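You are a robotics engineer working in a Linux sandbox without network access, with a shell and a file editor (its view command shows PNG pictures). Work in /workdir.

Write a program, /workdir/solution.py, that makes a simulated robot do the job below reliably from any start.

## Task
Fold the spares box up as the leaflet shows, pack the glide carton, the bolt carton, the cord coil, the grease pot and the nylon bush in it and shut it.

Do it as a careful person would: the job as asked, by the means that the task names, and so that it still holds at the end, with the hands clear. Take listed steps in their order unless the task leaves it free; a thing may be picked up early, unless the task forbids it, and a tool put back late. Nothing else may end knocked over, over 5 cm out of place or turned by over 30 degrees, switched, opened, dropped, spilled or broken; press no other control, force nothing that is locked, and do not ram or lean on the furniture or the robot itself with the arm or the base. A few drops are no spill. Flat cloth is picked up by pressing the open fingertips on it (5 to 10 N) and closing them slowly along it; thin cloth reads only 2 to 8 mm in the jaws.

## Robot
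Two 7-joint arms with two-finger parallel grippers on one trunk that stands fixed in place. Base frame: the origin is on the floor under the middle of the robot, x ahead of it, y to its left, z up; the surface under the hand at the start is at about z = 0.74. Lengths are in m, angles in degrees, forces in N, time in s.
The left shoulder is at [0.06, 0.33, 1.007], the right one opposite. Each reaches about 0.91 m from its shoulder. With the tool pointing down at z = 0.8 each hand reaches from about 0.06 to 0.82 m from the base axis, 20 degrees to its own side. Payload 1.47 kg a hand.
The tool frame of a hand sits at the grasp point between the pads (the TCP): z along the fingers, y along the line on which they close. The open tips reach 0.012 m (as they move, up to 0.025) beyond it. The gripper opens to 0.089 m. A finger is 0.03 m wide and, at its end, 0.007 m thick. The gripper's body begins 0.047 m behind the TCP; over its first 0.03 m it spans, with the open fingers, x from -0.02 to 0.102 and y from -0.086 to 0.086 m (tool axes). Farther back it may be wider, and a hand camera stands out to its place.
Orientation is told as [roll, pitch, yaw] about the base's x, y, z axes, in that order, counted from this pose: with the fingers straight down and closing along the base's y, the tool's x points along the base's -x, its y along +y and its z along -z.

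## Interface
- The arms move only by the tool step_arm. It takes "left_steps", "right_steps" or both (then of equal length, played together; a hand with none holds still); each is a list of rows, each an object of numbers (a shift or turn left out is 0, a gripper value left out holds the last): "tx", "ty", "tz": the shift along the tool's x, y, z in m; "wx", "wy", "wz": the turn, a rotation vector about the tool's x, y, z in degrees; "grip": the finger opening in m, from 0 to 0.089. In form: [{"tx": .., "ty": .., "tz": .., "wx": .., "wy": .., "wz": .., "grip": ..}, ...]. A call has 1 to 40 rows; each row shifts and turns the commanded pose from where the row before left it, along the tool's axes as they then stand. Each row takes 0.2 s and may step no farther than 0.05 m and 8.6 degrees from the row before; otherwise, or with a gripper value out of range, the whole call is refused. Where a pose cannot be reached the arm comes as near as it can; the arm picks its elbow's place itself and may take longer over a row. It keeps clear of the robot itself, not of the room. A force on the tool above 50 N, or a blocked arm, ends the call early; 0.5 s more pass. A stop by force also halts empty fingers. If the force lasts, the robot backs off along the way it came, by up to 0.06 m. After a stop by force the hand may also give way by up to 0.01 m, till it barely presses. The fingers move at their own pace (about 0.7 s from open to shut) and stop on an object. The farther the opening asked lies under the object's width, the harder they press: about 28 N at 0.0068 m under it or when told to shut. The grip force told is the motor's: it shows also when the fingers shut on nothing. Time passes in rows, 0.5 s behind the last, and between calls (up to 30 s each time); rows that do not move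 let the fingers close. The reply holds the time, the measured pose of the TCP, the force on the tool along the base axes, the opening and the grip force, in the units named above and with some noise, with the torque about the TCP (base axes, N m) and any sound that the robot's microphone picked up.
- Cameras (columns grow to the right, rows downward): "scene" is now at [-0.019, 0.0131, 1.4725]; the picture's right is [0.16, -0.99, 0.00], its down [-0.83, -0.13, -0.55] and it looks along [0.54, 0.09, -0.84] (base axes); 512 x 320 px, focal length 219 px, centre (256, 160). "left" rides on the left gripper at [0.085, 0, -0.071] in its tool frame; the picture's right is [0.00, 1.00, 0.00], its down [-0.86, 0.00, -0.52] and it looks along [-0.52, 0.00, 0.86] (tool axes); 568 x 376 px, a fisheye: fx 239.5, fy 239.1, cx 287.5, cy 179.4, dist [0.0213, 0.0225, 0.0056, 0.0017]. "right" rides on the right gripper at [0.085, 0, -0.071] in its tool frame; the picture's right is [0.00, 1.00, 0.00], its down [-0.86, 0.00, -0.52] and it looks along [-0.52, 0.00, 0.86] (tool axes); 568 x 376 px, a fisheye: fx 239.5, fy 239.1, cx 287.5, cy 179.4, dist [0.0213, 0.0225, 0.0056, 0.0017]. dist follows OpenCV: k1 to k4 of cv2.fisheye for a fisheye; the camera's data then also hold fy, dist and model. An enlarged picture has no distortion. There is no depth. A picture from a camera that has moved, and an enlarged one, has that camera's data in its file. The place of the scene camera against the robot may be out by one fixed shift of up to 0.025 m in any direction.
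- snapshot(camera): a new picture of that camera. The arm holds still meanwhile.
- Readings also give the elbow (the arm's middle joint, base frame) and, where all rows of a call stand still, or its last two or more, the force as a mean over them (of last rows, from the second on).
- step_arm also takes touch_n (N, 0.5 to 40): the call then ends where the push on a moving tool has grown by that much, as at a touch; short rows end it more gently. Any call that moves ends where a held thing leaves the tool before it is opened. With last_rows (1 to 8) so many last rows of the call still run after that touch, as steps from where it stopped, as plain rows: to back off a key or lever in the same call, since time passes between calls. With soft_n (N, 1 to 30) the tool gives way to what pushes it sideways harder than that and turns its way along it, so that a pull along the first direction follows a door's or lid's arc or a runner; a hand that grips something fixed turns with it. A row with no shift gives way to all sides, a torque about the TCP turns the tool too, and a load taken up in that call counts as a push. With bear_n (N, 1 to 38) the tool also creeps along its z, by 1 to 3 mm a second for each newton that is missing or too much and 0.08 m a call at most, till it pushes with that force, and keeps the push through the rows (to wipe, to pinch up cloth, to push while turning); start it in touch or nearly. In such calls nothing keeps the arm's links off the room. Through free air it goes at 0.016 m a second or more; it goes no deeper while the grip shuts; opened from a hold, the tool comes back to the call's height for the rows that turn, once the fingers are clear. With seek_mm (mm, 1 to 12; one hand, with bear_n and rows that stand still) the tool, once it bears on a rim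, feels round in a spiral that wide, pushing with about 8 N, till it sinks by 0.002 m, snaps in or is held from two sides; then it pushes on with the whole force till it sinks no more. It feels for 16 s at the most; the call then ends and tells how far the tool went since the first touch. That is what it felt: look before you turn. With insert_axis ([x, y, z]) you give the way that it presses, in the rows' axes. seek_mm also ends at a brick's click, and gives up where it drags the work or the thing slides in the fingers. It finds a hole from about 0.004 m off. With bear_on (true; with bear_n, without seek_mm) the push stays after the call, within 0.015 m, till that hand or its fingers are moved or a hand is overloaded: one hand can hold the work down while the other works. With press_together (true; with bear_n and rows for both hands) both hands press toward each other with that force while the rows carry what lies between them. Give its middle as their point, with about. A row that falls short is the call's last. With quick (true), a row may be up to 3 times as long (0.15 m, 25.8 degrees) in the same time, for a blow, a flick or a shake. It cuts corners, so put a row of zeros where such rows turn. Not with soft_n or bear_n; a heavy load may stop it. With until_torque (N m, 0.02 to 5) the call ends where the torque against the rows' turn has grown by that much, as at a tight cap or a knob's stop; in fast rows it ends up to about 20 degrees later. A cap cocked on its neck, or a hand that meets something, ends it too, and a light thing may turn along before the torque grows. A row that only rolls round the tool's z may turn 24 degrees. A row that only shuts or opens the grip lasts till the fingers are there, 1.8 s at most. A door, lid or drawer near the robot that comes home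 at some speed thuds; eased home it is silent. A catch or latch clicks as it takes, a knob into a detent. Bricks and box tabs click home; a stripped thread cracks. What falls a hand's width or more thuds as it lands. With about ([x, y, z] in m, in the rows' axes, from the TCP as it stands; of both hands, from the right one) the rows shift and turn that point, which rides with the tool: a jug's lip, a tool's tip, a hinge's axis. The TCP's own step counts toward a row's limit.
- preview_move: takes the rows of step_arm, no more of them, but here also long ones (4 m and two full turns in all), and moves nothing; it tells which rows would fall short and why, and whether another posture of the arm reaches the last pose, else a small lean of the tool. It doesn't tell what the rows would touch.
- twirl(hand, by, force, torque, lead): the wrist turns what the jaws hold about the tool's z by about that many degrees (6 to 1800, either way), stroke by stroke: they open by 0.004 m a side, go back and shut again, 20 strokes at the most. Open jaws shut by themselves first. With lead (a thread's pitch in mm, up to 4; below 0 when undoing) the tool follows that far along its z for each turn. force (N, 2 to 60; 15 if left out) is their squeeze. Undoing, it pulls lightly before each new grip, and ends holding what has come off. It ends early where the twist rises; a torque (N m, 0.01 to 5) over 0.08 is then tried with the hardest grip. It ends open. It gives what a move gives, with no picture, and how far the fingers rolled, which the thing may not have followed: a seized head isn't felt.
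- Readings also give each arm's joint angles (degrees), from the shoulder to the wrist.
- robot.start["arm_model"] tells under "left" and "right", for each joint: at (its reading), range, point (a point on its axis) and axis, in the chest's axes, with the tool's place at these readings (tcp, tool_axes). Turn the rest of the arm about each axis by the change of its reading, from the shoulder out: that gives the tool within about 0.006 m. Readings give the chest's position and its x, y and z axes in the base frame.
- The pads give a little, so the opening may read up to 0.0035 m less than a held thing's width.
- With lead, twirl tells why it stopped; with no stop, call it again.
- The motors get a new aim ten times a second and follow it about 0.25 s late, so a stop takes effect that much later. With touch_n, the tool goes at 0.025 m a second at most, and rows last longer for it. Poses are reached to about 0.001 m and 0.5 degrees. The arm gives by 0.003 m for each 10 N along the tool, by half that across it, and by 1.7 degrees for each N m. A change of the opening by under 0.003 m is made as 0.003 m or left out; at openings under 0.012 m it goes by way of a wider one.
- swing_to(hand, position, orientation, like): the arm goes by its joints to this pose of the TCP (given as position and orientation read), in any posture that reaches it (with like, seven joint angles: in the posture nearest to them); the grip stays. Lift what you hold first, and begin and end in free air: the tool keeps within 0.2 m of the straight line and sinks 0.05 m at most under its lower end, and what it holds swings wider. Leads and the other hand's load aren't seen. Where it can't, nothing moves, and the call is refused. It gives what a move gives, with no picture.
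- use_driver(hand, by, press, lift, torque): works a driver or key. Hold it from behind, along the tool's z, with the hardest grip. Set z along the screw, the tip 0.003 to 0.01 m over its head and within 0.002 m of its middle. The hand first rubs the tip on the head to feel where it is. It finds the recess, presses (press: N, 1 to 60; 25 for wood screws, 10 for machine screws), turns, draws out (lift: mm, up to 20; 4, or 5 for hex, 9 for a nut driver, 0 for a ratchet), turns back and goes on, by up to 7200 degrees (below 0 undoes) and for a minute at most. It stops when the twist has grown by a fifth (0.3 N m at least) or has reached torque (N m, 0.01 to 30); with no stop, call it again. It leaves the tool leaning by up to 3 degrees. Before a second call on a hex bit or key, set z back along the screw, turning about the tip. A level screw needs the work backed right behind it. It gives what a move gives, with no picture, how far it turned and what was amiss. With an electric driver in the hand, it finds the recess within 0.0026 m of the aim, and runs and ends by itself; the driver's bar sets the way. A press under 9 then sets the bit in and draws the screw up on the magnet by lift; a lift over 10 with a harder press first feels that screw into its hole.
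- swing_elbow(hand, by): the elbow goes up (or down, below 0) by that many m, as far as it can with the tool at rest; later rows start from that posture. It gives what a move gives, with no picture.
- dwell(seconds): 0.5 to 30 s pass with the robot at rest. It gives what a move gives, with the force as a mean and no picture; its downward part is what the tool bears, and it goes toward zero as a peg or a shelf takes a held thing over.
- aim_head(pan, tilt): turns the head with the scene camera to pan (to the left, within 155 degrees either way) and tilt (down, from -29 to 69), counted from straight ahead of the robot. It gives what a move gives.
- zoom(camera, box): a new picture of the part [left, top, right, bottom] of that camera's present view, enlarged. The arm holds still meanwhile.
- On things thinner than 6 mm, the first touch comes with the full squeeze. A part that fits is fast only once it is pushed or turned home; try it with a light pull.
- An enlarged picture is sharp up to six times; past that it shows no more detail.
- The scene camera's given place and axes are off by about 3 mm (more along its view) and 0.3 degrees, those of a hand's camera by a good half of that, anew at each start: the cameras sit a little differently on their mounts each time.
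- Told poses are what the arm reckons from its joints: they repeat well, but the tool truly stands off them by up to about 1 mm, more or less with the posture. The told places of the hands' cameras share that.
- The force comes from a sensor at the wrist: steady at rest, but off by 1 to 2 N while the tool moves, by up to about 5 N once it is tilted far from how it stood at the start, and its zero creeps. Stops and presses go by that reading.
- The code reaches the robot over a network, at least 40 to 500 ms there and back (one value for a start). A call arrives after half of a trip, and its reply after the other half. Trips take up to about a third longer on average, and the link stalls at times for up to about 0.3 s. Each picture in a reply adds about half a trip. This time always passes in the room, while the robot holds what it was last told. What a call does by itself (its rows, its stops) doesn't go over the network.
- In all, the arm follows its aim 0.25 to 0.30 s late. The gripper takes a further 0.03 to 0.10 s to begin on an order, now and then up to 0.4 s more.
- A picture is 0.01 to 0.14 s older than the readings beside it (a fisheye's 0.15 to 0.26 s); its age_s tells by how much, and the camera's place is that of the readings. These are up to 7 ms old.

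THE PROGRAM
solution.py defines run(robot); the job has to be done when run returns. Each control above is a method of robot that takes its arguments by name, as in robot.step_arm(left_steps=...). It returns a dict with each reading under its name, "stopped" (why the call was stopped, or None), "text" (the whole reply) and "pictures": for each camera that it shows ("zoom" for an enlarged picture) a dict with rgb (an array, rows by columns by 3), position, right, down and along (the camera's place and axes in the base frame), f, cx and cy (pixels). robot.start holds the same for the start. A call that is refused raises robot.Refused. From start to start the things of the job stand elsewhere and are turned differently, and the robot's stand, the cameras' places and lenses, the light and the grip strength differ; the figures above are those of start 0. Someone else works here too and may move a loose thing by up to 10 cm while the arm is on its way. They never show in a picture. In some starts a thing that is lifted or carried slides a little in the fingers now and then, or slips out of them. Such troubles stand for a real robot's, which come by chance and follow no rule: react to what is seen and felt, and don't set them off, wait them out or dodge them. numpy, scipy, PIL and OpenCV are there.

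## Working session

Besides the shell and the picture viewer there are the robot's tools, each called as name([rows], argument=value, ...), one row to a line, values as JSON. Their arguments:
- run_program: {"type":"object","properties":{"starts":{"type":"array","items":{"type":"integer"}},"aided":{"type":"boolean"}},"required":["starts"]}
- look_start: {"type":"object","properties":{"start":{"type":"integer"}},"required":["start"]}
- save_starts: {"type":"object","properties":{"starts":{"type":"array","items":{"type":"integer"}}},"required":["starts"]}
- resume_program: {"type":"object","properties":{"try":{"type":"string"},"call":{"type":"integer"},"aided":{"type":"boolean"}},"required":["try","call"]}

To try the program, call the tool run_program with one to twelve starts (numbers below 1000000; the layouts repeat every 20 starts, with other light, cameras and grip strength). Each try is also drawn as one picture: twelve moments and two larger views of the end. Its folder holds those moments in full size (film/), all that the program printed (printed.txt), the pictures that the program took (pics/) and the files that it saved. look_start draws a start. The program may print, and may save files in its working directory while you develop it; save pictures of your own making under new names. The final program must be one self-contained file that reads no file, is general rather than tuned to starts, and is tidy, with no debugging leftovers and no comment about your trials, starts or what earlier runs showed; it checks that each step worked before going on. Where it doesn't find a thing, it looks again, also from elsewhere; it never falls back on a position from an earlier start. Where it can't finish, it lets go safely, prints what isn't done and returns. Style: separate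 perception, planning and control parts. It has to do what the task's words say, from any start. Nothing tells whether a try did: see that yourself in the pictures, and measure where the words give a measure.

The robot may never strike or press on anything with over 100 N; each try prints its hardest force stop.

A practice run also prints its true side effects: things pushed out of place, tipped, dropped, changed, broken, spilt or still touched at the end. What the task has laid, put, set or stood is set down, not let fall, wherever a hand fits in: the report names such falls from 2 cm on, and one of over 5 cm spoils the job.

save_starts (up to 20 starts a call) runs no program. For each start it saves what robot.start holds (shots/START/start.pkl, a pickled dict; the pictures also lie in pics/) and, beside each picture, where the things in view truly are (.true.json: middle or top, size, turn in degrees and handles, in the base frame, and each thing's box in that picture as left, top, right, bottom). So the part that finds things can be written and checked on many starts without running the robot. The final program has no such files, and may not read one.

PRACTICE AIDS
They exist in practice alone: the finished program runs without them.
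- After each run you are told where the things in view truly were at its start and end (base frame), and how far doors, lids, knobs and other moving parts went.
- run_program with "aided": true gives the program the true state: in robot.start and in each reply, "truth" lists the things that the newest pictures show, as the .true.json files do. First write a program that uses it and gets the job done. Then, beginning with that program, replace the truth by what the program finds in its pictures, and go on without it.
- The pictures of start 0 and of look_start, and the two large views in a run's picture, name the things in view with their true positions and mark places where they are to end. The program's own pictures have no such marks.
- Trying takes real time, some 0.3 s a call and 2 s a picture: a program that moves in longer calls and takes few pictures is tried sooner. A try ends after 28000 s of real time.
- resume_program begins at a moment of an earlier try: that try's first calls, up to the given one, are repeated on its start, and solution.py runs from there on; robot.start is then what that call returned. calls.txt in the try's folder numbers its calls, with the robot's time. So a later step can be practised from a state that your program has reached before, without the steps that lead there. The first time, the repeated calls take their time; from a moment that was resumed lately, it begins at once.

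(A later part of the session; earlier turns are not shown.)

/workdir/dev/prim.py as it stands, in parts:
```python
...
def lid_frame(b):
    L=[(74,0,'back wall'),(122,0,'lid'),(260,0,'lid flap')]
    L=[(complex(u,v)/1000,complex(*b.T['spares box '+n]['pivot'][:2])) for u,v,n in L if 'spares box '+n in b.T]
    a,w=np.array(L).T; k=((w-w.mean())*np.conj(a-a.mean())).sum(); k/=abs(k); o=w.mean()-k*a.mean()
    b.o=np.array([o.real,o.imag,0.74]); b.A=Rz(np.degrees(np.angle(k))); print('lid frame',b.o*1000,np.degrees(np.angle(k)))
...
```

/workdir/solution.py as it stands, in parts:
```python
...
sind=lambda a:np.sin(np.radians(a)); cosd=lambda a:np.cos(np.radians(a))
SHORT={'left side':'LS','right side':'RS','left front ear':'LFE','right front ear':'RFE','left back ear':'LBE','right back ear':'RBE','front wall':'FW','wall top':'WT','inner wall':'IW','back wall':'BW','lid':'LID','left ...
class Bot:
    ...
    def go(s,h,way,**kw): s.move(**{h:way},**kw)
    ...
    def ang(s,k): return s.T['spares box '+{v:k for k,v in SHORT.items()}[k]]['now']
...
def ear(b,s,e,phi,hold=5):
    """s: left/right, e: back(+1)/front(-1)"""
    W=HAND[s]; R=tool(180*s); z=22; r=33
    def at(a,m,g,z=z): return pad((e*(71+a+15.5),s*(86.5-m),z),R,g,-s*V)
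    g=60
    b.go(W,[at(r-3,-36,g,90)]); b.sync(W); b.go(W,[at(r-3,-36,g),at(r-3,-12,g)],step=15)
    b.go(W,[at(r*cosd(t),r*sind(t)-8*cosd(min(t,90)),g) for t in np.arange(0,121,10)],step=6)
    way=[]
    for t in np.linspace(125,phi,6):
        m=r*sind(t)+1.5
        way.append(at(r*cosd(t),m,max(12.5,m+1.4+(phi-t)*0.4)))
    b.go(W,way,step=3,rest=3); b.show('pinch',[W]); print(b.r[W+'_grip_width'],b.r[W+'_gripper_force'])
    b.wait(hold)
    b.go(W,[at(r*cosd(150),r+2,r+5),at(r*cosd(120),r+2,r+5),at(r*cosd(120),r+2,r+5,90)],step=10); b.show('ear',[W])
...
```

View /tmp/v.png

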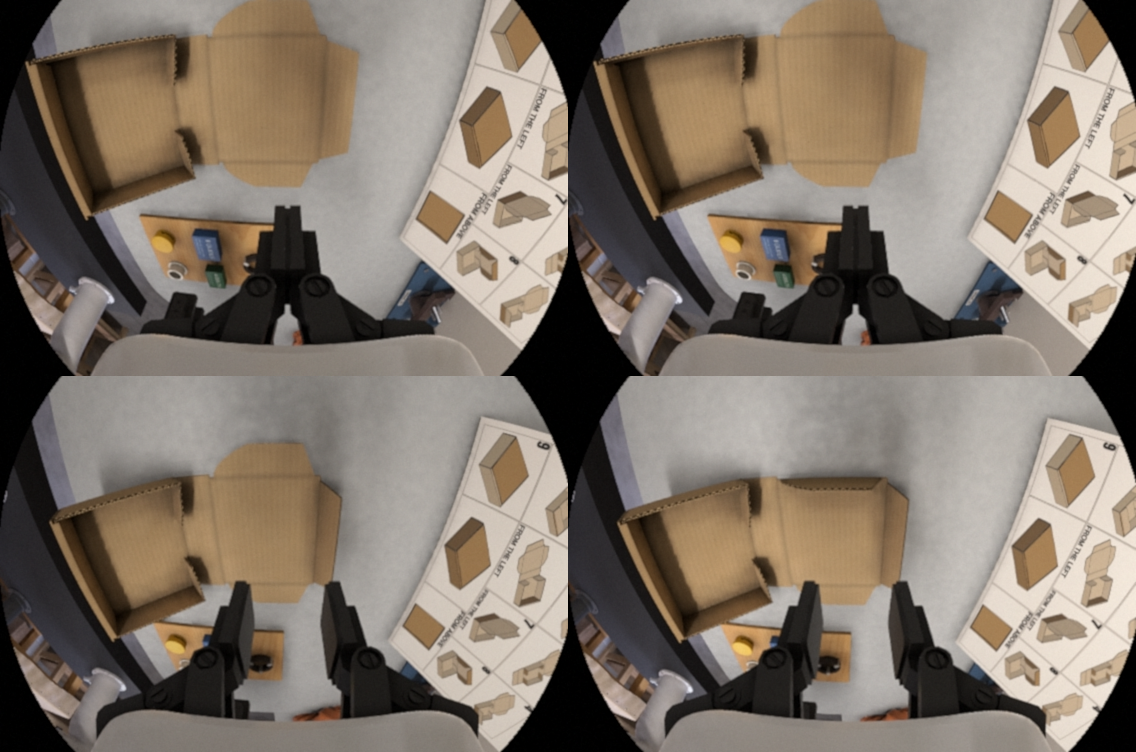

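```bash
mkdir -p /workdir/src; cd /workdir/src
cat > 1_model.py <<'E'
"""Fold the spares box as the leaflet shows, pack the five spares and shut it.

The parts of this file: the model of the box and the spares, perception, planning,
control, and the job that ties them together. Lengths are in mm, angles in degrees,
forces in N. The box's frame has its origin on the table under the middle of the box's
floor, u toward the lid, v to the left and z up.
"""
import re
from dataclasses import dataclass, field, replace

import cv2
import numpy as np
from scipy import ndimage
from scipy.spatial.transform import Rotation

# ======================================================================================
# Model
# ======================================================================================

TABLE_Z = 740.0
CARD = 2.8
LEFT, RIGHT = 1, -1
FRONT, BACK = -1, 1
SIDE_NAMES = {LEFT: "left", RIGHT: "right"}
END_NAMES = {FRONT: "front", BACK: "back"}
U, V, Z = np.eye(3)


class Fault(Exception):
    """A step did not go as planned."""


def sin(degrees):
    return np.sin(np.radians(degrees))


def cos(degrees):
    return np.cos(np.radians(degrees))


def vec(u, v, z=0.0):
    return np.array([u, v, z], float)


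def wrap(degrees, period=360.0):
    return (degrees + period / 2) % period - period / 2


def turn(axis, degrees):
    """The matrix of a turn about a unit axis."""
    x, y, z = axis
    cross = np.array([[0, -z, y], [z, 0, -x], [-y, x, 0]])
    return np.eye(3) + sin(degrees) * cross + (1 - cos(degrees)) * cross @ cross


@dataclass(frozen=True)
class Frame:
    """A place and a heading on the table, in the base frame."""

    x: float
    y: float
    heading: float = 0.0

    @property
    def axes(self):
        return turn(Z, self.heading)

    def to_base(self, points):
        return vec(self.x, self.y, TABLE_Z) + np.asarray(points) @ self.axes.T

    def to_local(self, points):
        return (np.asarray(points) - vec(self.x, self.y, TABLE_Z)) @ self.axes

    def near(self, other, distance, angle):
        return (np.hypot(self.x - other.x, self.y - other.y) <= distance
                and abs(wrap(self.heading - other.heading)) <= angle)


@dataclass(frozen=True)
class Panel:
    """A panel of the flat blank: it rises about the hinge, its outline's first edge."""

    parent: str
    out: np.ndarray
    outline: list

    @property
    def hinge(self):
        return vec(*self.outline[0], CARD / 2)


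def side_panel(side):
    return f"{SIDE_NAMES[side]} side"


def ear_panel(side, end):
    return f"{SIDE_NAMES[side]} {END_NAMES[end]} ear"


def wing_panel(side):
    return f"{SIDE_NAMES[side]} lid wing"


def blank_panels():
    """The panels of the blank by name, each after its parent."""
    def across(half):
        return [(half[0][0], -half[0][1])] + half + [(u, -v) for u, v in half[:0:-1]]

    panels = {
        "floor": Panel("", U, across([(-74, 86.5), (74, 86.5)])),
        "front wall": Panel("floor", -U, across([(-74, 88), (-122, 88)])),
        "wall top": Panel("front wall", -U, across([(-122, 88), (-129, 86)])),
        "inner wall": Panel("wall top", -U, across([(-129, 84), (-173.5, 81)])),
        "back wall": Panel("floor", U, across([(74, 87), (122, 87)])),
        "lid": Panel("back wall", U, across([(122, 82.5), (260, 82.5)])),
        "lid flap": Panel("lid", U, across([(260, 77), (300, 66)])),
    }
    for side in (LEFT, RIGHT):
        def mirrored(outline):
            return [(u, side * v) for u, v in outline]

        wall = side_panel(side)
        panels[wall] = Panel("floor", side * V, mirrored(
            [(-71, 86.5), (71, 86.5), (71, 134), (-71, 134)]))
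        panels[ear_panel(side, FRONT)] = Panel(wall, -U, mirrored(
            [(-71, 89.5), (-71, 132.5), (-109, 132.5), (-129.5, 122.5), (-129.5, 89.5)]))
        panels[ear_panel(side, BACK)] = Panel(wall, U, mirrored(
            [(71, 89.5), (71, 132.5), (107, 132.5), (126.5, 122.5), (126.5, 89.5)]))
        panels[wing_panel(side)] = Panel("lid", side * V, mirrored(
            [(127, 82), (253, 82), (238, 122.5), (171, 122.5), (152, 113), (137, 103),
             (130, 93)]))
    return panels


PANELS = blank_panels()


@dataclass(frozen=True)
class Box:
    """Where the box is and how far each panel is folded.

    A reared box lies on its lid, with the tray standing off the table.
    """

    frame: Frame
    angles: dict = field(default_factory=lambda: dict.fromkeys(PANELS, 0.0))
    reared: bool = False

    def folded(self, angles):
        return replace(self, angles={**self.angles, **angles})


@dataclass(frozen=True)
class Spare:
    """A thing to pack. It is gripped across its length and set down at its slot."""

    name: str
    length: float
    width: float
    height: float
    slot: tuple

    @property
    def round(self):
        return self.length == self.width


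SPARES = (
    Spare("grease pot", 42, 42, 21, (27, 51)),
    Spare("cord coil", 52, 52, 19, (27, 0)),
    Spare("nylon bush", 42, 42, 21, (27, -51)),
    Spare("glide carton", 60, 42, 20, (-30, 37)),
    Spare("bolt carton", 55, 34, 20, (-30, -39)),
)


@dataclass(frozen=True)
class Sighting:
    """Where a spare is: the frame's u runs along its length, base is its foot's height."""

    frame: Frame
    base: float


E
cat > 3_planning.py <<'E'
# ======================================================================================
# Planning: poses and paths of the fingertips in the box's frame
# ======================================================================================

# Where the box is slid for each part of the work, so that both arms reach it.
SIDES_STATION = Frame(460, 180)
FRONT_STATION = Frame(500, 185)
LID_STATION = Frame(420, 185)

TOOL_DOWN = np.diag([-1.0, 1.0, -1.0])
FINGER_HALF_WIDTH = 15.5
FINGER_PLATE = 6.2
FINGER_BACK = 12.7
# The corners of two shut fingers, in the tool's axes from their tip.
SHUT_CORNERS = np.array(
    [(x, y, 0) for x in (-FINGER_HALF_WIDTH, FINGER_HALF_WIDTH)
     for y in (-FINGER_PLATE, FINGER_PLATE)]
    + [(x, y, -8) for x in (-8, 8) for y in (-FINGER_BACK, FINGER_BACK)])


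def finger_reach(gap):
    """How far the fingertips reach beyond the TCP at that opening."""
    return np.interp(gap, [0, 20, 30, 40, 50, 60, 75, 89],
                     [24.3, 24.7, 24.4, 23.7, 22.6, 21.0, 17.3, 12.2])


@dataclass(frozen=True)
class Pose:
    """The point between the fingertips, the hand's yaw and lean, and its opening.

    At yaw 0 the fingers close along v. The hand's top leans toward +u and +v.
    """

    tip: np.ndarray
    yaw: float
    lean_u: float = 0.0
    lean_v: float = 0.0
    gap: float = 0.0

    @property
    def axes(self):
        return turn(U, -self.lean_v) @ turn(V, self.lean_u) @ turn(Z, self.yaw) @ TOOL_DOWN

    @property
    def tcp(self):
        return self.tip - self.axes[:, 2] * finger_reach(self.gap)

    def shifted(self, shift):
        return replace(self, tip=self.tip + shift)

    def at_height(self, z):
        return replace(self, tip=vec(*self.tip[:2], z))

    def opened(self, gap):
        return replace(self, gap=gap)

    def by_pad(self, side, inset=0.0):
        """Moved so that the pad of the finger on that side ends where the tip was."""
        closing = self.axes[:, 1]
        return self.shifted(-closing * np.sign(closing @ side) * (self.gap / 2 + inset))

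    def touching(self, normal):
        """Moved so that shut fingers just touch the plane through the tip."""
        return self.shifted(-normal * (SHUT_CORNERS @ self.axes.T @ normal).min())

    def pitched(self, degrees, about_u):
        """Carried along with a box whose front rises by that angle about a line along v."""
        pivot = vec(about_u, 0)
        return replace(self, tip=pivot + turn(V, degrees) @ (self.tip - pivot),
                       lean_u=self.lean_u + degrees)


def between(start, end, step, twist):
    """Poses that lead from start to end in steps of that length and angle at the most."""
    angles = np.array([[p.yaw, p.lean_u, p.lean_v] for p in (start, end)])
    count = int(np.ceil(max(1, np.linalg.norm(end.tcp - start.tcp) / step,
                            np.linalg.norm(angles[1] - angles[0]) / twist)))
    poses = []
    for share in np.arange(1, count + 1) / count:
        pose = Pose(np.zeros(3), *(angles[0] + share * (angles[1] - angles[0])), end.gap)
        poses.append(pose.shifted(start.tcp + share * (end.tcp - start.tcp) - pose.tcp))
    return poses


def park_pose(side):
    return Pose(vec(0, side * 250, 210), side * 180, gap=40)


def survey_pose(box):
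    """From here the left hand's camera sees the whole box."""
    return Pose(vec(150 if box.reared else 60, 10, 250), 270, gap=80)


def floor_holder(side):
    return Pose(vec(0, side * 16), side * 180, lean_v=side * 22)


def wall_grip(side, u, yaw, z=13):
    """Fingers astride a side wall."""
    return Pose(vec(u, side * 89, z), yaw, gap=40)


@dataclass(frozen=True)
class Fold:
    """A panel that one hand raises off the table while the other holds the card down.

    Card springs back, so it is bent on to `over` and kept there for `hold` seconds;
    it must then rest at `least` or more.
    """

    panel: str
    side: int
    yaw: float
    hinge: np.ndarray
    length: float
    over: float
    hold: float
    least: float
    holder: Pose

    @property
    def out(self):
        return PANELS[self.panel].out

    def pad(self, reach, z, gap=40, lean=6):
        """The outer finger's pad ends that far out from the hinge and at that height."""
        tip = self.hinge + self.out * reach + Z * z
        return Pose(tip, self.yaw, *(lean * self.out[:2]), gap).by_pad(self.out)

    def behind(self, angle):
        """The outer finger's pad on the back of the panel at that angle."""
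        radius = self.length - 8
        return self.pad(radius * cos(angle) + CARD / 2 * sin(angle),
                        radius * sin(angle) + CARD / 2 * (1 - cos(angle)),
                        gap=np.interp(angle, [20, 70], [44, 22]),
                        lean=np.interp(angle, [90, 134, 150], [4, 15, 20]))

    def edge_arc(self, start):
        """The pad, pressed on the cut edge, takes it up far enough to leave a set."""
        return [start.shifted(self.length * (Z * sin(a) - self.out * (1 - cos(a))))
                for a in range(2, 41, 2)]

    def bend(self):
        angles = [*np.arange(15, self.over, 5), self.over]
        return [self.pad(self.length - 3, 3, 44)] + [self.behind(a) for a in angles]

    def unbend(self):
        angles = np.arange(self.over - 10, self.over / 2 - 5, -10)
        return ([self.behind(a) for a in angles]
                + [self.pad(self.length, z, 36) for z in (45, 100)])


def side_fold(side):
    return Fold(side_panel(side), side, side * 180, vec(0, side * 86.5), 47.5,
                over=134, hold=30, least=68, holder=floor_holder(-side))


def wing_fold(side):
    """A wing has to lean inward, or it lands on the side wall."""
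    holder = Pose(vec(195, -side * 30), -side * 270, lean_v=-side * 15)
    return Fold(wing_panel(side), side, side * 180, vec(200, side * 82), 40.5,
                over=161, hold=10, least=90, holder=holder)


def flap_fold():
    """The flap is left well short of square: its spring is what keeps the lid shut."""
    return Fold("lid flap", LEFT, 270, vec(260, 22), 40, over=105, hold=5, least=45,
                holder=Pose(vec(185, -35), -180, lean_v=-22))


@dataclass(frozen=True)
class EarFold:
    """The inner finger sweeps an ear in and pinches it against its side wall."""

    side: int
    end: int
    radius = 33
    hold = 5
    least = 80

    @property
    def panel(self):
        return ear_panel(self.side, self.end)

    def pad(self, along, inward, gap, z=22):
        tip = vec(self.end * (71 + along + FINGER_HALF_WIDTH), self.side * (86.5 - inward), z)
        return Pose(tip, self.side * 180, gap=gap).by_pad(-self.side * V)

    def approach(self):
        return [self.pad(self.radius - 3, inward, 60) for inward in (-36, -12)]

    def sweep(self):
        return [self.pad(self.radius * cos(a), self.radius * sin(a) - 8 * max(cos(a), 0), 60)
                for a in range(0, 121, 10)]

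    def pinch(self):
        over = 160 if self.end == FRONT else 164
        poses = []
        for angle in np.linspace(125, over, 6):
            inward = self.radius * sin(angle) + 1.5
            gap = max(12.5, inward + CARD / 2 + 0.4 * (over - angle))
            poses.append(self.pad(self.radius * cos(angle), inward, gap))
        return poses

    def leave(self):
        return [self.pad(self.radius * cos(angle), self.radius + 2, self.radius + 5, z)
                for angle, z in ((150, 22), (120, 22), (120, 100))]


class FrontRoll:
    """Front wall, wall top and inner wall are rolled over the ears in one movement."""

    v = 20
    outer_face = -75.4
    chain = 99.5

    def shut(self, u, z, lean):
        return Pose(vec(u, self.v, z), 270, -lean)

    def under_end(self, angle, clear=0):
        """Shut fingers under the end of the three panels, raised as one to that angle."""
        lean = np.interp(angle, [30, 80], [12, 20])
        back = np.interp(angle, [12, 30, 60, 90], [12, 10.7, 10.7, 15]) + clear
        u = -74 - self.chain * cos(angle) + 18 * sin(lean) - back * cos(lean)
        z = CARD / 2 + self.chain * sin(angle) - 18 * cos(lean) - back * sin(lean)
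        return self.shut(u, max(4, z), lean)

    def inner_wall(self, angle, radius):
        """A point of the inner wall's back, and its normal, that far over from upright."""
        hinge = vec(np.interp(angle, [0, 90], [-74, -67]), self.v, 49.4)
        normal = vec(-cos(angle), 0, sin(angle))
        return hinge + radius * vec(sin(angle), 0, cos(angle)) + CARD / 2 * normal, normal

    def on_inner_wall(self, angle, lean=20):
        point, normal = self.inner_wall(angle, np.interp(angle, [0, 90], [34, 32]))
        return Pose(point, 270, -lean).touching(normal)

    def inner_finger(self, point, lean, gap):
        return Pose(point, 270, -lean, gap=gap).by_pad(U, FINGER_PLATE / 2)

    def astride(self, angle, slack=1):
        """The inner finger on the inner wall, the outer one on the front wall."""
        lean = np.interp(angle, [110, 165], [20, 0])
        point = self.inner_wall(angle, np.interp(angle, [95, 180], [36, 31]))[0]
        point = point + FINGER_PLATE / 2 * vec(cos(lean), 0, sin(lean))
        gap = (point[0] - self.outer_face) / cos(lean) - FINGER_PLATE / 2 + slack
        return self.inner_finger(point, lean, max(gap, 9))

    def squeeze(self, span, z, gap=None):
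        return Pose(vec(self.outer_face + span / 2, self.v, z), 270,
                    gap=span if gap is None else gap)

    def raise_wall(self):
        return [self.under_end(a) for a in range(12, 91, 3)]

    def fold_over(self):
        return ([self.on_inner_wall(a) for a in range(10, 91, 10)]
                + [self.on_inner_wall(95, lean) for lean in (8, -6)])

    def straddle(self):
        """The hand opens round the front wall while the inner finger keeps its place."""
        point = self.on_inner_wall(95, -6).tip + vec(FINGER_PLATE / 2, 0, -0.3)
        return ([self.inner_finger(point, -6, gap) for gap in range(12, 61, 4)]
                + [self.inner_finger(point, lean, 60) for lean in range(-6, 21, 4)]
                + [self.astride(97, slack) for slack in (12, 8, 4, 1)])

    def fold_down(self):
        return [self.astride(a) for a in range(100, 161, 4)]

    def push_tabs(self):
        """The tabs scrape along the floor, so they are pushed from low down."""
        spans = [34] + [span for span in (28, 24, 21, 18, 15) for _ in range(3)]
        return [self.squeeze(30, 17)] + [self.squeeze(span, 9) for span in spans]

    def on_wall_top(self):
        return Pose(vec(-67, self.v, 58), 180)


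def wing_hook(angle):
    """Shut fingers from the left under the lid, raised with the back wall to that angle."""
    lean = np.interp(angle, [10, 50], [35, 50])
    depth = np.interp(angle, [10, 50, 90], [14, 22, 27])
    edge = vec(74 + 126 * cos(angle) + CARD / 2 * sin(angle), 122.5,
               126 * sin(angle) + CARD / 2 * (1 - cos(angle)))
    tip = (edge + depth * vec(0, -sin(lean), -cos(lean))
           - FINGER_HALF_WIDTH * vec(0, -cos(lean), sin(lean))
           + U * np.interp(angle, [0, 60, 90], [FINGER_PLATE, 7, FINGER_BACK]))
    return Pose(tip, 270, lean_v=lean)


def inside_lid(angle):
    """Shut fingers on the inside of the open lid at that angle from the table."""
    normal = vec(-sin(angle), 0, cos(angle))
    point = vec(74 + 100 * cos(angle), 0, 100 * sin(angle)) + CARD * normal
    return Pose(point, 270).touching(normal)


def on_reared_tray(angle):
    """Shut fingers on the wall top of a tray that stands at that angle."""
    return Pose(vec(74 - 144 * cos(angle), 0, 144 * sin(angle))
                + 50.8 * vec(sin(angle), 0, cos(angle)), 180)


def behind_lid(angle):
    """Shut fingers behind the flap's hinge, with lid and back wall at that angle."""
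    return Pose(vec(91 + 186 * cos(angle), 0, 186 * sin(angle) - 20.6), 180, lean_v=22)


def on_lid(ajar):
    """Shut fingers on the outside of a lid that is that far from shut."""
    radius = np.interp(ajar, [25, 45, 90], [55, 95, 115])
    normal = vec(sin(ajar), 0, cos(ajar))
    point = vec(74 - radius * cos(ajar), 0, 49.4 + radius * sin(ajar)) + 0.4 * normal
    return Pose(point, 180, lean_v=22).touching(normal)


def corner_holder():
    """On the front right corner, leaning out of the lid's way."""
    return Pose(vec(-74, -70, 51), 0, -25, -25)


def before_flap(u, z):
    """Shut fingers whose side meets the flap's edge at that place."""
    return Pose(vec(u - FINGER_HALF_WIDTH, 0, z + 2.2), 0, lean_v=-20)


GRIP_HEIGHT = 9


def slot_yaw(spare):
    """Round spares go in gripped along u, cartons along v: there the fingers have room."""
    return -90 if spare.round else -180


def slot_pose(spare):
    return Pose(vec(*spare.slot, CARD + GRIP_HEIGHT), slot_yaw(spare), gap=spare.length - 4)


def pick_pose(spare, sighting, others, frame):
    """Open fingers round a spare; a round one is taken where its neighbours leave room."""
    def local(seen):
        return frame.to_local(seen.frame.to_base(vec(0, 0, seen.base)))

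    def room(yaw):
        fingers = [centre + side * (spare.length / 2 + 15) * turn(Z, yaw) @ V
                   for side in (LEFT, RIGHT)]
        gaps = [np.linalg.norm((finger - local(seen))[:2]) - other.length / 2
                for finger in fingers for other, seen in others.items()]
        return min(gaps + [25]) - 0.02 * abs(yaw - slot_yaw(spare))

    centre = local(sighting)
    if spare.round:
        yaw = max(range(-180, 0, 15), key=room)
    else:
        yaw = -180 + wrap(sighting.frame.heading - frame.heading + 90, 180)
    return Pose(centre + Z * GRIP_HEIGHT, yaw, gap=spare.length + 16)


E
cat > 4_control.py <<'E'
# ======================================================================================
# Control
# ======================================================================================

ROWS_PER_CALL = 40
GUARD = 12
TRAVEL_Z = 150


class Arms:
    """Both hands, the robot's latest reply and the frame in which poses are meant."""

    def __init__(self, robot):
        self.robot = robot
        self.reply = robot.start
        self.frame = SIDES_STATION
        self.clicks = 0
        self.hands = {side: Hand(self, side) for side in (LEFT, RIGHT)}

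    def __getitem__(self, side):
        return self.hands[side]

    def call(self, tool, **arguments):
        try:
            self.reply = getattr(self.robot, tool)(**arguments)
        except self.robot.Refused as refusal:
            raise Fault(f"{tool} was refused: {refusal}") from refusal
        for heard in re.findall(r"heard:(.*)", self.reply["text"]):
            self.clicks += heard.count("click")
        return self.reply

    def wait(self, seconds):
        self.call("dwell", seconds=seconds)

    def picture(self, camera):
        return self.call("snapshot", camera=camera)["pictures"][camera]


class Hand:
    """Moves one hand. `aim` mirrors the pose that the robot has been told to hold."""

    def __init__(self, arms, side):
        self.arms = arms
        self.side = side
        self.name = SIDE_NAMES[side]
        self.gap = self.width
        self.aim = self.measured()
        self.zero = np.zeros(3)

    def read(self, name):
        return self.arms.reply[f"{self.name}_{name}"]

    @property
    def width(self):
        return self.read("grip_width") * 1000

    @property
    def force(self):
        return (self.read("force") - self.zero) @ self.arms.frame.axes

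    def tare(self):
        self.zero = np.array(self.read("force"))

    def measured(self):
        turned = Rotation.from_euler("xyz", self.read("orientation"), degrees=True)
        return np.array(self.read("position")) * 1000, turned.as_matrix() @ TOOL_DOWN

    def sync(self):
        self.aim = self.measured()

    def local(self, tcp, axes):
        """A pose of the base frame in the work frame, its yaw within the wrist's range."""
        axes = self.arms.frame.axes.T @ axes
        roll, pitch, yaw = Rotation.from_matrix(axes @ TOOL_DOWN).as_euler("XYZ", degrees=True)
        middle = self.side * 150 - self.arms.frame.heading
        tip = self.arms.frame.to_local(tcp) + axes[:, 2] * finger_reach(self.gap)
        return Pose(tip, middle + wrap(yaw - middle), pitch, -roll, self.gap)

    @property
    def pose(self):
        return self.local(*self.aim)

    @property
    def tip(self):
        return self.local(*self.measured()).tip

    def send(self, path, **options):
        """One call of step_arm along (tcp, axes, gap) in the base frame."""
        rows = []
        for tcp, axes, gap in path:
            here, turned = self.aim
            shift = (tcp - here) @ turned
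            twist = Rotation.from_matrix(turned.T @ axes).as_rotvec(degrees=True)
            shift *= min(1, 49 / max(np.linalg.norm(shift), 1e-9))
            twist *= min(1, 8.5 / max(np.linalg.norm(twist), 1e-9))
            row = {} if gap is None else {"grip": float(np.clip(gap, 0, 89)) / 1000}
            if max(np.linalg.norm(shift), np.linalg.norm(twist)) > 1e-4:
                row.update(zip(("tx", "ty", "tz", "wx", "wy", "wz"),
                               map(float, [*shift / 1000, *twist])))
            rows.append(row)
            self.aim = (here + turned @ shift,
                        turned @ Rotation.from_rotvec(twist, degrees=True).as_matrix())
        return self.arms.call("step_arm", **{f"{self.name}_steps": rows}, **options)

    def resume(self):
        """Press again as before; a stop of the other hand has taken the push away."""
        tcp, axes = self.aim
        self.sync()
        here = self.aim[0]
        if np.linalg.norm(tcp - here) > 3:
            self.send([(here + (tcp - here) * min(1, k / 4), axes, None) for k in range(1, 7)])

    def follow(self, poses, step=40, twist=8, settle=0, **options):
        """Go through the poses. Tells why the robot stopped short, or None."""
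        frame, last, path = self.arms.frame, self.pose, []
        for pose in poses:
            path += [(frame.to_base(p.tcp), frame.axes @ p.axes, p.gap)
                     for p in between(last, pose, step, twist)]
            last = pose
        path += [(*path[-1][:2], None)] * settle
        self.gap = last.gap
        while path:
            reply = self.send(path[:ROWS_PER_CALL], **options)
            done = ROWS_PER_CALL
            if reply["stopped"]:
                self.sync()
                self.arms[-self.side].resume()
                # Card that springs off a finger is told as a lost load: carry on.
                row = re.search(r"stopped in row (\d+)", reply["text"])
                if not row or "left the tool" not in reply["text"]:
                    return reply["stopped"]
                done = max(int(row.group(1)) - 1, 1)
            path = path[done:]
        if np.linalg.norm(self.measured()[0] - self.aim[0]) > 3 + np.linalg.norm(self.read("force")):
            self.sync()
        return None

    def move(self, *poses, guarded=False, **options):
        """Go through the poses; if guarded, slowly and giving up at a light touch."""
        if guarded:
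            options["touch_n"] = GUARD
        stopped = self.follow(poses, **options)
        if stopped:
            raise Fault(f"the {self.name} hand was stopped: {stopped}")

    def shift(self, shift, **options):
        self.move(self.pose.shifted(shift), **options)

    def travel(self, *poses):
        """Go through free air and make sure of having arrived."""
        for way in (poses, poses[-1:]):
            self.move(*way)
            self.sync()
            self.tare()
            if np.linalg.norm(self.tip - poses[-1].tip) < 5:
                return
        raise Fault(f"the {self.name} hand does not reach its place")

    def fly(self, pose, height=TRAVEL_Z):
        """Travel up, across at that height or more, and down."""
        here = self.pose
        height = max(height, pose.tip[2])
        rise = [here.at_height(height)] if here.tip[2] < height - 5 else []
        fall = [pose] if pose.tip[2] < height else []
        self.travel(*rise, pose.at_height(height), *fall)

    def park(self, height=TRAVEL_Z):
        if np.linalg.norm(self.pose.tip - park_pose(self.side).tip) > 30:
            self.fly(park_pose(self.side), height)

    def grip(self, gap):
        self.move(self.pose.opened(gap), settle=3)

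    def push(self, direction, newton, stiffness, stride, tries):
        """Step along a direction until the force at rest is right. Tells if it is."""
        for _ in range(tries):
            missing = newton + self.force @ direction
            if abs(missing) < 1:
                return True
            self.shift(direction * np.clip(missing / stiffness, -stride, stride), settle=2)
        return abs(newton + self.force @ direction) < 0.3 * newton + 1

    def press(self, newton):
        """Go down to a touch and bear on it, easing off any sideways drag."""
        self.tare()
        self.follow([self.pose.shifted(-15 * Z)], step=1.5, touch_n=2)
        for _ in range(8):
            force = self.force
            if abs(force[2] - newton) < 1.5:
                return
            self.shift(vec(*force[:2] / 6, np.clip((force[2] - newton) / 3, -4, 4)), settle=2)
        if self.force[2] < newton / 2:
            raise Fault(f"the {self.name} hand finds nothing to press on")

    def hold(self, pose, newton):
        """Come down from above and hold the card at that pose."""
        self.fly(pose.at_height(max(pose.tip[2] + 50, 90)))
        self.move(pose.shifted(12 * Z), step=5, guarded=True)
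        self.press(newton)

    def lift_off(self):
        self.shift(12 * Z, step=4, settle=2)
        self.sync()

    def pinch(self, pose):
        """Come down astride a wall and grip it."""
        self.fly(pose.at_height(100))
        self.move(pose, step=5, guarded=True)
        self.move(pose.shifted(-2.5 * np.sign(pose.tip[1]) * V).opened(0), settle=3)
        if not 0.5 < self.width < 8:
            raise Fault(f"the {self.name} hand has missed the wall")

    def unpinch(self):
        self.grip(24)
        self.sync()

    def slide(self, station):
        """Keep the pose toward the work while its frame goes to the station."""
        pose = self.pose
        self.arms.frame = station
        self.move(pose, step=10, twist=3, settle=2)


E
```

```text
(no output)
```

```bash
cd /workdir/src; df -h . | tail -1
sed -i 's/^TRAVEL_Z = 150/TRAVEL_Z = 170/' 4_control.py
cat > 2_perception.py <<'E'
class Eye:
    pass


E
cat > 5_job.py <<'E'
# ======================================================================================
# The job
# ======================================================================================

TRIES = 3


class Job:
    """The leaflet's steps in order, each looked at before the next one begins."""

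    def __init__(self, robot):
        self.arms = Arms(robot)
        self.left, self.right = self.arms[LEFT], self.arms[RIGHT]
        self.eye = Eye()
        self.box = None
        self.front_locked = False

    def steps(self):
        """What is to be done, as (words, function, arguments)."""
        steps = [("find the blank", self.find_blank, ())]
        steps += [(f"fold up the {side_panel(side)}", self.fold, (side_fold(side), SIDES_STATION))
                  for side in (LEFT, RIGHT)]
        steps += [(f"fold in the {SIDE_NAMES[side]} ears", self.fold_ears, (side,))
                  for side in (RIGHT, LEFT)]
        steps += [("roll and lock the front wall", self.roll_front, ()),
                  ("fold up the back wall", self.fold_back_wall, ()),
                  ("lay the lid on the table", self.set_reared, (True,))]
        steps += [(f"fold the {fold.panel}", self.fold, (fold, LID_STATION))
                  for fold in (flap_fold(), wing_fold(LEFT), wing_fold(RIGHT))]
        steps += [("set the tray down again", self.set_reared, (False,)),
                  ("pack the spares", self.pack, ()),
                  ("shut the lid", self.shut, ())]
        return steps

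    def do(self):
        steps = self.steps()
        for index, (_, step, arguments) in enumerate(steps):
            try:
                step(*arguments)
            except Fault as fault:
                print(f"Stopped: {fault}.")
                print("Not done: " + "; ".join(words for words, _, _ in steps[index:]) + ".")
                break
        else:
            print("The box is folded, packed and shut.")
        self.let_go()

    # ---- looking ---------------------------------------------------------------------

    def adopt(self, box):
        self.box = box
        self.arms.frame = box.frame

    def find_blank(self):
        self.right.park()
        self.left.park()
        self.adopt(self.eye.search(self.arms.picture("scene"), Box(self.arms.frame)))
        pictures = []
        for yaw in (90, 180, 270):
            self.left.fly(Pose(vec(40, 0, 250), yaw, gap=80))
            pictures.append(self.arms.picture("left"))
        self.survey()

    def survey(self, loose=()):
        """Look at the whole box from above; `loose` panels may be at any angle."""
        self.right.park()
        self.left.fly(survey_pose(self.box))
        self.adopt(self.eye.box(self.arms.picture("left"), self.box, loose))

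    def confirm(self, hand):
        """A last look from where the hand is, in case the box has been moved."""
        box = self.eye.box(self.arms.picture(hand.name), self.box)
        if box is None or not box.frame.near(self.box.frame, 8, 3):
            raise Fault("the box is not where it was")
        self.adopt(box)

    def ensure(self, done, attempt, station, loose=()):
        """Bring the box to the station and try until the step is seen to be done."""
        for _ in range(TRIES):
            if done():
                return
            try:
                self.bring(station)
                attempt()
            except Fault as fault:
                print(f"Trying again: {fault}.")
                self.let_go()
            self.survey(loose)
        if not done():
            raise Fault(f"still not done after {TRIES} tries")

    def let_go(self):
        """Open what is gripped and take both hands up and away, as far as they will go."""
        for hand in (self.right, self.left):
            try:
                hand.sync()
                if hand.read("gripper_force") > 5 and hand.width > 0.5:
                    hand.grip(min(hand.width + 16, 89))
                hand.park()
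            except Fault as fault:
                print(f"While letting go: {fault}.")

    # ---- moving the box --------------------------------------------------------------

    def bring(self, station):
        for _ in range(TRIES):
            if station is None or self.box.frame.near(station, 15, 5):
                return
            if self.box.angles["left side"] > 60 and not self.box.reared:
                self.left.pinch(wall_grip(LEFT, 0, 180, z=28))
                self.left.slide(station)
                self.left.unpinch()
            else:
                self.drag(station)
            self.adopt(replace(self.box, frame=station))
            self.survey()
        if not self.box.frame.near(station, 30, 10):
            raise Fault("the box does not follow the hand")

    def drag(self, station):
        """Open fingertips bear on the flat card and take it along."""
        self.left.hold(Pose(vec(190 if self.box.reared else 30, 0), 270, gap=50), 14)
        self.left.slide(station)
        self.left.lift_off()

    # ---- folding ---------------------------------------------------------------------

    def hold_and_hover(self, holder, hold, newton, hover):
        """One hand holds the card down, the other hovers. The left one goes first."""
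        worker = self.arms[-holder.side]
        if worker is self.left:
            worker.fly(hover)
        holder.hold(hold, newton)
        if worker is self.right:
            worker.fly(hover)
        self.confirm(worker)

    def fold(self, fold, station):
        self.ensure(lambda: self.box.angles[fold.panel] >= fold.least,
                    lambda: self.raise_panel(fold), station, [fold.panel])

    def raise_panel(self, fold):
        worker, holder = self.arms[fold.side], self.arms[-fold.side]
        beyond = fold.length + 8
        self.hold_and_hover(holder, fold.holder, 26, fold.pad(beyond, 100))
        if self.box.angles[fold.panel] < 8:
            self.lift_edge(worker, fold)
        worker.move(fold.pad(beyond, 3, 44), step=10)
        worker.move(*fold.bend(), step=4, settle=2)
        self.arms.wait(fold.hold)
        worker.move(*fold.unbend())
        holder.lift_off()

    def lift_edge(self, hand, fold):
        """No finger fits under a flat panel: friction on its cut edge lifts it."""
        hand.move(fold.pad(fold.length + 7, 7), settle=3)
        hand.tare()
        hand.move(fold.pad(fold.length + 7, 2), settle=3)
        if not hand.push(-Z, 2, stiffness=3, stride=1, tries=9):
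            raise Fault("the fingertip does not find the table")
        hand.shift(-12 * fold.out - 0.3 * Z, step=2, settle=2)
        hand.push(-fold.out, 11, stiffness=1.8, stride=5, tries=5)
        hand.move(*fold.edge_arc(hand.pose), settle=2)
        slipped = hand.force @ fold.out < 3
        hand.shift(26 * fold.out, step=5, settle=1)
        hand.sync()
        if slipped:
            raise Fault(f"the edge of the {fold.panel} slipped off the finger")

    def fold_ears(self, side):
        ears = [EarFold(side, end) for end in (FRONT, BACK)]

        def unfolded():
            return [ear for ear in ears if self.box.angles[ear.panel] < ear.least]

        self.ensure(lambda: not unfolded(), lambda: self.sweep_ears(unfolded()),
                    SIDES_STATION, [ear.panel for ear in ears])

    def sweep_ears(self, ears):
        worker, holder = self.arms[ears[0].side], self.arms[-ears[0].side]
        self.hold_and_hover(holder, floor_holder(holder.side), 20,
                            ears[0].approach()[0].at_height(100))
        for ear in ears:
            worker.travel(worker.pose.shifted(V * ear.side * 20),
                          ear.approach()[0].at_height(100))
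            worker.move(*ear.approach(), step=15)
            worker.move(*ear.sweep(), step=6)
            worker.move(*ear.pinch(), step=3, settle=3)
            self.arms.wait(ear.hold)
            worker.move(*ear.leave(), step=10)
        holder.lift_off()

    def roll_front(self):
        self.ensure(lambda: self.front_locked, self.roll_and_lock, None,
                    ["front wall", "wall top", "inner wall"])

    def roll_and_lock(self):
        roll, left, right = FrontRoll(), self.left, self.right
        self.bring(SIDES_STATION)
        left.park()
        right.pinch(wall_grip(RIGHT, 42, -180))
        right.slide(FRONT_STATION)
        self.adopt(replace(self.box, frame=FRONT_STATION))
        left.fly(roll.under_end(12, clear=14).at_height(100))
        self.confirm(left)
        grip = right.pose
        right.move(grip.pitched(5.5, 74), twist=1, settle=2)
        left.move(roll.under_end(12, clear=14), step=20)
        left.move(roll.under_end(12), step=3, settle=2)
        right.move(grip.shifted(-2.5 * Z), twist=1, settle=2)
        left.move(*roll.raise_wall(), step=6, settle=2)
        left.move(*roll.fold_over(), step=4, settle=2)
        left.move(*roll.straddle(), settle=2)
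        left.move(*roll.fold_down(), step=4, settle=2)
        self.lock_tabs(roll)
        right.shift(2.5 * Z)
        right.slide(LID_STATION)
        right.unpinch()
        self.adopt(replace(self.box, frame=LID_STATION))

    def lock_tabs(self, roll):
        """Squeeze the double wall shut, then press its top until the tabs click home."""
        left, clicks = self.left, self.arms.clicks
        left.move(*roll.push_tabs(), step=3, settle=2)
        left.move(roll.squeeze(14, 9, gap=0), settle=3)
        left.move(roll.squeeze(12, 15, gap=0), step=1, settle=3)
        left.move(roll.squeeze(12, 9, gap=0), step=1, settle=3)
        thickness = left.width
        left.move(roll.squeeze(14, 12, gap=36), settle=3)
        left.move(left.pose.at_height(85))
        left.travel(roll.on_wall_top().at_height(85))
        left.move(roll.on_wall_top(), settle=2)
        left.push(-Z, 26, stiffness=3, stride=4, tries=8)
        left.shift(40 * Z, step=10)
        self.front_locked = thickness < 12 and self.arms.clicks > clicks

    def fold_back_wall(self):
        self.ensure(lambda: self.box.angles["back wall"] >= 28, self.raise_back_wall,
                    LID_STATION, ["back wall"])

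    def raise_back_wall(self):
        """The right hand tips the box so that the left one gets under the lid."""
        left, right = self.left, self.right
        beside = wing_hook(16).shifted(30 * V)
        left.fly(beside.shifted(60 * Z))
        right.pinch(wall_grip(RIGHT, 0, 0))
        self.confirm(right)
        grip = right.pose
        left.move(beside)
        right.move(grip.pitched(-9, -74), twist=1, settle=2)
        left.move(wing_hook(16), step=6, settle=2)
        right.move(grip.shifted(-1.5 * Z), twist=1, settle=2)
        left.move(*[wing_hook(a) for a in [*range(16, 97, 4), 98]], step=10, settle=2)
        self.arms.wait(10)
        left.move(*[wing_hook(a) for a in range(90, 29, -6)], step=10, settle=2)
        left.shift(50 * V)
        right.unpinch()

    def set_reared(self, reared):
        self.ensure(lambda: self.box.reared == reared, self.tip_over, None, ["back wall"])

    def tip_over(self):
        """Rock the box about the back wall's hinge, onto its lid or back onto its floor."""
        start = self.box.angles["back wall"] + 16
        pose = on_reared_tray if self.box.reared else inside_lid
        self.left.fly(pose(start).shifted(40 * Z), height=200)
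        self.confirm(self.left)
        self.left.move(*[pose(a) for a in [*np.arange(start, 2, -3), 1]], step=7, settle=2)
        self.left.shift(100 * Z)
        self.box = replace(self.box, reared=not self.box.reared)

    # ---- packing ---------------------------------------------------------------------

    def pack(self):
        self.left.park()
        for spare in SPARES:
            self.pack_spare(spare)
        self.survey()

    def pack_spare(self, spare):
        right = self.right
        right.fly(Pose(self.arms.frame.to_local(vec(520, -100, TABLE_Z + 200)), -180, gap=80))
        picture = self.arms.picture("right")
        seen = {other: self.eye.spare(other, [picture]) for other in SPARES}
        others = {other: s for other, s in seen.items() if other != spare and s}
        pick = pick_pose(spare, seen[spare], others, self.arms.frame)
        right.fly(pick.shifted(60 * Z), height=90)
        seen[spare] = self.eye.spare(spare, [picture, self.arms.picture("right")])
        pick = pick_pose(spare, seen[spare], others, self.arms.frame)
        right.move(pick.shifted(25 * Z))
        right.move(pick, step=5, guarded=True)
        right.grip(spare.length - 4)
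        slot = slot_pose(spare)
        right.move(right.pose.at_height(48), step=15)
        right.move(replace(slot, tip=vec(slot.tip[0], -150, 48)), step=25)
        right.travel(replace(slot, tip=vec(slot.tip[0], -135, 68)))
        self.confirm(right)
        right.move(slot.at_height(68), step=25)
        right.move(slot.shifted(3 * Z), step=5, guarded=True)
        right.push(-Z, 2.5, stiffness=3, stride=1.5, tries=8)
        right.grip(spare.length + 6)
        right.move(right.pose.at_height(90), step=15)

    # ---- shutting --------------------------------------------------------------------

    def shut(self):
        self.ensure(lambda: self.box.angles["lid"] > 82 and self.box.angles["back wall"] > 82,
                    self.tuck_lid, LID_STATION, ["back wall", "lid"])

    def tuck_lid(self):
        """The right hand holds the box against the lid's spring, then guides the flap in."""
        left, right = self.left, self.right
        start = self.box.angles["back wall"] - 4
        behind = behind_lid(start).shifted(19 * U)
        left.fly(behind.at_height(220), height=220)
        right.hold(corner_holder(), 20)
        self.confirm(right)
        left.move(behind, *[behind_lid(a) for a in np.arange(start, 91, 3)], step=15)
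        left.move(*[on_lid(a) for a in range(90, 44, -5)], step=10)
        left.move(*[on_lid(a) for a in range(43, 24, -2)], step=5, settle=2)
        right.shift(vec(-3, -3, 10), step=3, settle=1)
        right.sync()
        right.travel(right.pose.shifted(vec(-50, 0, 4)), before_flap(-120, 64))
        right.move(before_flap(-90, 66), step=10)
        right.move(*[before_flap(u, z) for u, z in ((-82, 60), (-74, 55), (-66, 53.5), (-60, 54))],
                   step=3, settle=2)
        left.move(*[on_lid(a) for a in (20, 15, 11)], step=2, settle=2)
        right.shift(vec(-25, 0, 2), step=5)
        left.move(on_lid(6), on_lid(2), step=2, settle=2)
        left.shift(30 * Z, step=3)
        right.shift(vec(-10, -60, 60))


def run(robot):
    Job(robot).do()
E
cat > ../dev/hook.py <<'E'


# ---------------- development only ----------------
import pickle, traceback, time as _time
np.set_printoptions(precision=1, suppress=True, linewidth=200)
SHORT={'left side':'LS','right side':'RS','left front ear':'LFE','right front ear':'RFE','left back ear':'LBE','right back ear':'RBE','front wall':'FW','wall top':'WT','inner wall':'IW','back wall':'BW','lid':'LID','left lid wing':'LW','right lid wing':'RW','lid flap':'FL'}
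class Dev:
    T={}; log=[]; step=''; job=None; last={}; calls=0
def _note(r):
    for t in r.get('truth',[]) or []: Dev.T[t['name']]=t
def truth_box():
    T=Dev.T; b=T['spares box']; ang={k:(T['spares box '+k]['now'] if 'spares box '+k in T else 0.0) for k in PANELS}
    reared=b['tilt']>12
    g=lambda n:complex(*T['spares box '+n]['pivot'][:2])*1000
    if reared: L=[(74,'back wall'),(122,'lid'),(260,'lid flap')]
    else:
        L=[(86.5j,'left side'),(-86.5j,'right side'),(-74,'front wall'),(74,'back wall')]
        if abs(ang['lid'])<3: L+=[(74+48*cos(ang['back wall']),'lid'),(74+186*cos(ang['back wall']),'lid flap')]
    L=[(complex(a),g(n)) for a,n in L if 'spares box '+n in Dev.last]
    if not reared: L+=[(0,complex(*b['centre'][:2])*1000)]
    if len(L)<3: k=np.exp(1j*np.radians(b['yaw']+90)); a,w=np.array(L).T
    else: a,w=np.array(L).T; k=((w-w.mean())*np.conj(a-a.mean())).sum(); k/=abs(k)
    o=w.mean()-k*a.mean()
    return Box(Frame(o.real,o.imag,float(np.degrees(np.angle(k)))),ang,reared)
def truth_spare(sp):
    t=Dev.last.get(sp.name)
    return t and Sighting(Frame(t['centre'][0]*1000,t['centre'][1]*1000,t['yaw']),t['foot_top_z'][0]*1000-TABLE_Z)
def fmt(b):
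    if b is None: return 'None'
    return f"({b.frame.x:.1f},{b.frame.y:.1f},{b.frame.heading:.1f}){'R' if b.reared else ''} "+' '.join(f"{v}{b.angles[k]:.0f}" for k,v in SHORT.items() if abs(b.angles[k])>1.5)
_call=Arms.call
def call(self,tool,**kw):
    r=_call(self,tool,**kw); _note(r); Dev.calls+=1
    if r.get('stopped') and kw.get('touch_n')!=2 and 'left the tool' not in r['text']: print('  STOP',Dev.calls,r['stopped'])
    if 'heard' in r['text']: print('  ',Dev.calls,re.findall('heard:.*',r['text']))
    if tool in('snapshot','zoom'):
        name=kw['camera'] if tool=='snapshot' else 'zoom'; p=dict(r['pictures'][name]); p['rgb']=cv2.imencode('.png',p['rgb'])[1]
        Dev.last={t['name']:t for t in r.get('truth',[]) or []}
        try: tb=truth_box()
        except Exception: tb=None
        pk=lambda b:b and dict(x=b.frame.x,y=b.frame.y,heading=b.frame.heading,angles=b.angles,reared=b.reared)
        import sys
        Dev.log.append(dict(pic=p,camera=kw['camera'],tool=tool,step=Dev.step,by=sys._getframe(2).f_code.co_name,call=Dev.calls,truth=Dev.last,box=pk(tb),guess=pk(Dev.job.box),read={k:v for k,v in r.items() if k.startswith(('left_','right_','clock'))}))
    return r
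Arms.call=call
class TruthEye:
    def search(s,pic,guess): return truth_box()
    def box(s,pic,guess,loose=()): return truth_box()
    def spare(s,sp,pics): return truth_spare(sp)
def _trace(cls,name,after):
    f=getattr(cls,name)
    def g(self,*a,**k):
        r=f(self,*a,**k); after(self,r,*a); return r
    setattr(cls,name,g)
def hs(h): return f"{h.name[0].upper()}{h.tip} F{h.force} w{h.width:.1f}/{h.read('gripper_force'):.0f}N"
_trace(Job,'survey',lambda s,r,*a:print(f"  [{Dev.calls} {s.arms.reply['clock']:.0f}s] {fmt(s.box)}"+('' if TRUTH or not Dev.last else '\n     truth '+fmt(truth_box()))))
_trace(Hand,'grip',lambda s,r,*a:print('  grip',a,hs(s)))
_trace(Hand,'push',lambda s,r,*a:VERBOSE and print('  push',r,hs(s)))
_trace(Hand,'slide',lambda s,r,*a:print('  slid',hs(s)))
_trace(Hand,'move',lambda s,r,*a:VERBOSE and VERBOSE>1 and print('    mv',Dev.calls,hs(s)))
def run(robot):
    job=Dev.job=Job(robot); _note(robot.start); t0=_time.time()
    if TRUTH: job.eye=TruthEye()
    steps=job.steps()
    def named(w,f):
        def g(*a): Dev.step=w; print('*',w); f(*a)
        return g
    steps=[(w,named(w,f),a) for w,f,a in steps]
    if FIRST:
        for h in job.arms.hands.values():
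            if h.read('gripper_force')>5: h.gap=0
        job.box=Box(SIDES_STATION); job.arms.picture('scene'); job.arms.picture('left'); job.adopt(truth_box()); job.front_locked=FIRST>5
    job.steps=lambda:steps[FIRST:LAST]
    try: job.do()
    except Exception: traceback.print_exc(file=__import__('sys').stdout)
    print('robot time',job.arms.reply['clock'],'calls',Dev.calls,'pics',len(Dev.log),'real',round(_time.time()-t0))
    pickle.dump(Dev.log,open('log.pkl','wb'))
E
cat > ../dev/build.sh <<'E'
#!/bin/sh
# build.sh            -> final program
# build.sh TRUTH FIRST LAST VERBOSE -> development build
cd /workdir
cat src/[1-5]_*.py > solution.py
if [ -n "$1" ]; then echo "TRUTH,FIRST,LAST,VERBOSE=$1,${2:-0},${3:-None},${4:-0}" >> solution.py; cat dev/hook.py >> solution.py; fi
python3 -c "import solution" && rm -rf __pycache__
E
cd ..; sh dev/build.sh 1 0 None 1; python3 - <<'E'
import sys; sys.path.insert(0,'/workdir')
import solution as S, numpy as np, pickle
# dry run with a fake robot that follows the rows exactly
from scipy.spatial.transform import Rotation as R
st=pickle.load(open('/workdir/shots/12/start.pkl','rb'))
a=S.Arms(type('X',(),{'start':st})())
print(a[1].pose,a[-1].pose)
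r=S.FrontRoll(); print(r.under_end(12),r.on_inner_wall(50),r.astride(128),S.wing_hook(50),S.on_lid(25),S.side_fold(-1).behind(134),S.EarFold(-1,1).pinch()[-1],S.flap_fold().behind(105),sep='\n')
E
grep -h -m3 "stopped" runs/0*/printed.txt | head
```

```text
/dev/vda        252G  1.7G   80G   3% /
Pose(tip=array([-39.4,  11.8, 327.4]), yaw=np.float64(-0.10000060923670162), lean_u=np.float64(-0.1999996953814215), lean_v=np.float64(0.0003490670909353843), gap=88.8) Pose(tip=array([  53.6, -363.6,  233.8]), yaw=np.float64(0.0), lean_u=np.float64(0.0), lean_v=np.float64(0.0), gap=88.8)
Pose(tip=array([-179.3,   20. ,    4. ]), yaw=270, lean_u=np.float64(-12.0), lean_v=0.0, gap=0.0)
Pose(tip=array([-47.2,  20. ,  73.2]), yaw=270, lean_u=-20, lean_v=0.0, gap=0.0)
Pose(tip=array([-57.8,  20. ,  25.1]), yaw=270, lean_u=np.float64(-13.454545454545453), lean_v=0.0, gap=np.float64(38.11939393475265))
Pose(tip=array([162.9, 115.6,  71. ]), yaw=270, lean_u=0.0, lean_v=np.float64(50.0), gap=0.0)
Pose(tip=array([28. ,  0. , 80.9]), yaw=180, lean_u=0.0, lean_v=22, gap=0.0)
Pose(tip=array([ -0. , -49.4,  33.6]), yaw=-180, lean_u=np.float64(-0.0), lean_v=np.float64(-15.0), gap=np.float64(22.0))
Pose(tip=array([ 54.8, -82.2,  22. ]), yaw=-180, lean_u=0.0, lean_v=0.0, gap=12.5)
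Pose(tip=array([242.2,  22. ,  34.2]), yaw=270, lean_u=np.float64(7.75), lean_v=np.float64(0.0), gap=np.float64(22.0))
head pan, tilt: [9.0, 56.7] ['stopped', 'text', 'clock', 'left_position', 'left_orientation', 'left_force', 'left_torque', 'left_grip_width', 'left_gripper_force', 'left_joint angles', 'left_elbow', 'right_position', 'right_orientation', 'right_force', 'right_torque', 'right_grip_width', 'right_gripper_force', 'right_joint angles', 'right_elbow', "left joints allow a turn about the tool's z of", 'chest position', 'chest axes', 'head pan, tilt', 'truth', 'pictures'] []
head pan, tilt: [9.0, 56.7] ['stopped', 'text', 'clock', 'left_position', 'left_orientation', 'left_force', 'left_torque', 'left_grip_width', 'left_gripper_force', 'left_joint angles', 'left_elbow', 'right_position', 'right_orientation', 'right_force', 'right_torque', 'right_grip_width', 'right_gripper_force', 'right_joint angles', 'right_elbow', "left joints allow a turn about the tool's z of", 'chest position', 'chest axes', 'head pan, tilt', 'truth', 'pictures'] []
head pan, tilt: [9.0, 56.7] ['stopped', 'text', 'clock', 'left_position', 'left_orientation', 'left_force', 'left_torque', 'left_grip_width', 'left_gripper_force', 'left_joint angles', 'left_elbow', 'right_position', 'right_orientation', 'right_force', 'right_torque', 'right_grip_width', 'right_gripper_force', 'right_joint angles', 'right_elbow', "left joints allow a turn about the tool's z of", 'chest position', 'chest axes', 'head pan, tilt', 'truth', 'pictures'] []
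  ! left [0.3 0.3 9.4] stopped in row 6 (left hand): the force on the tool changed by as much as was asked; the commanded pose now lies on the row's line, as far along as th
  ! left [-0.2  0.3 19.8] stopped in row 10 (left hand): the force on the tool changed by as much as was asked; the commanded pose now lies on the row's line, as far along as t
  ! left [-0.2  0.1 18.7] stopped in row 10 (left hand): the force on the tool changed by as much as was asked; the commanded pose now lies on the row's line, as far along as t
  # stopped in row 10 (left hand): the held thing left the tool; the commanded pose is now the measured one
  # stopped in row 10 (left hand): the held thing left the tool; the commanded pose is now the measured one
  # stopped in row 10 (left hand): the held thing left the tool; the commanded pose is now the measured one
  # stopped in row 3 (left hand): the held thing left the tool; the commanded pose is now the measured one
```

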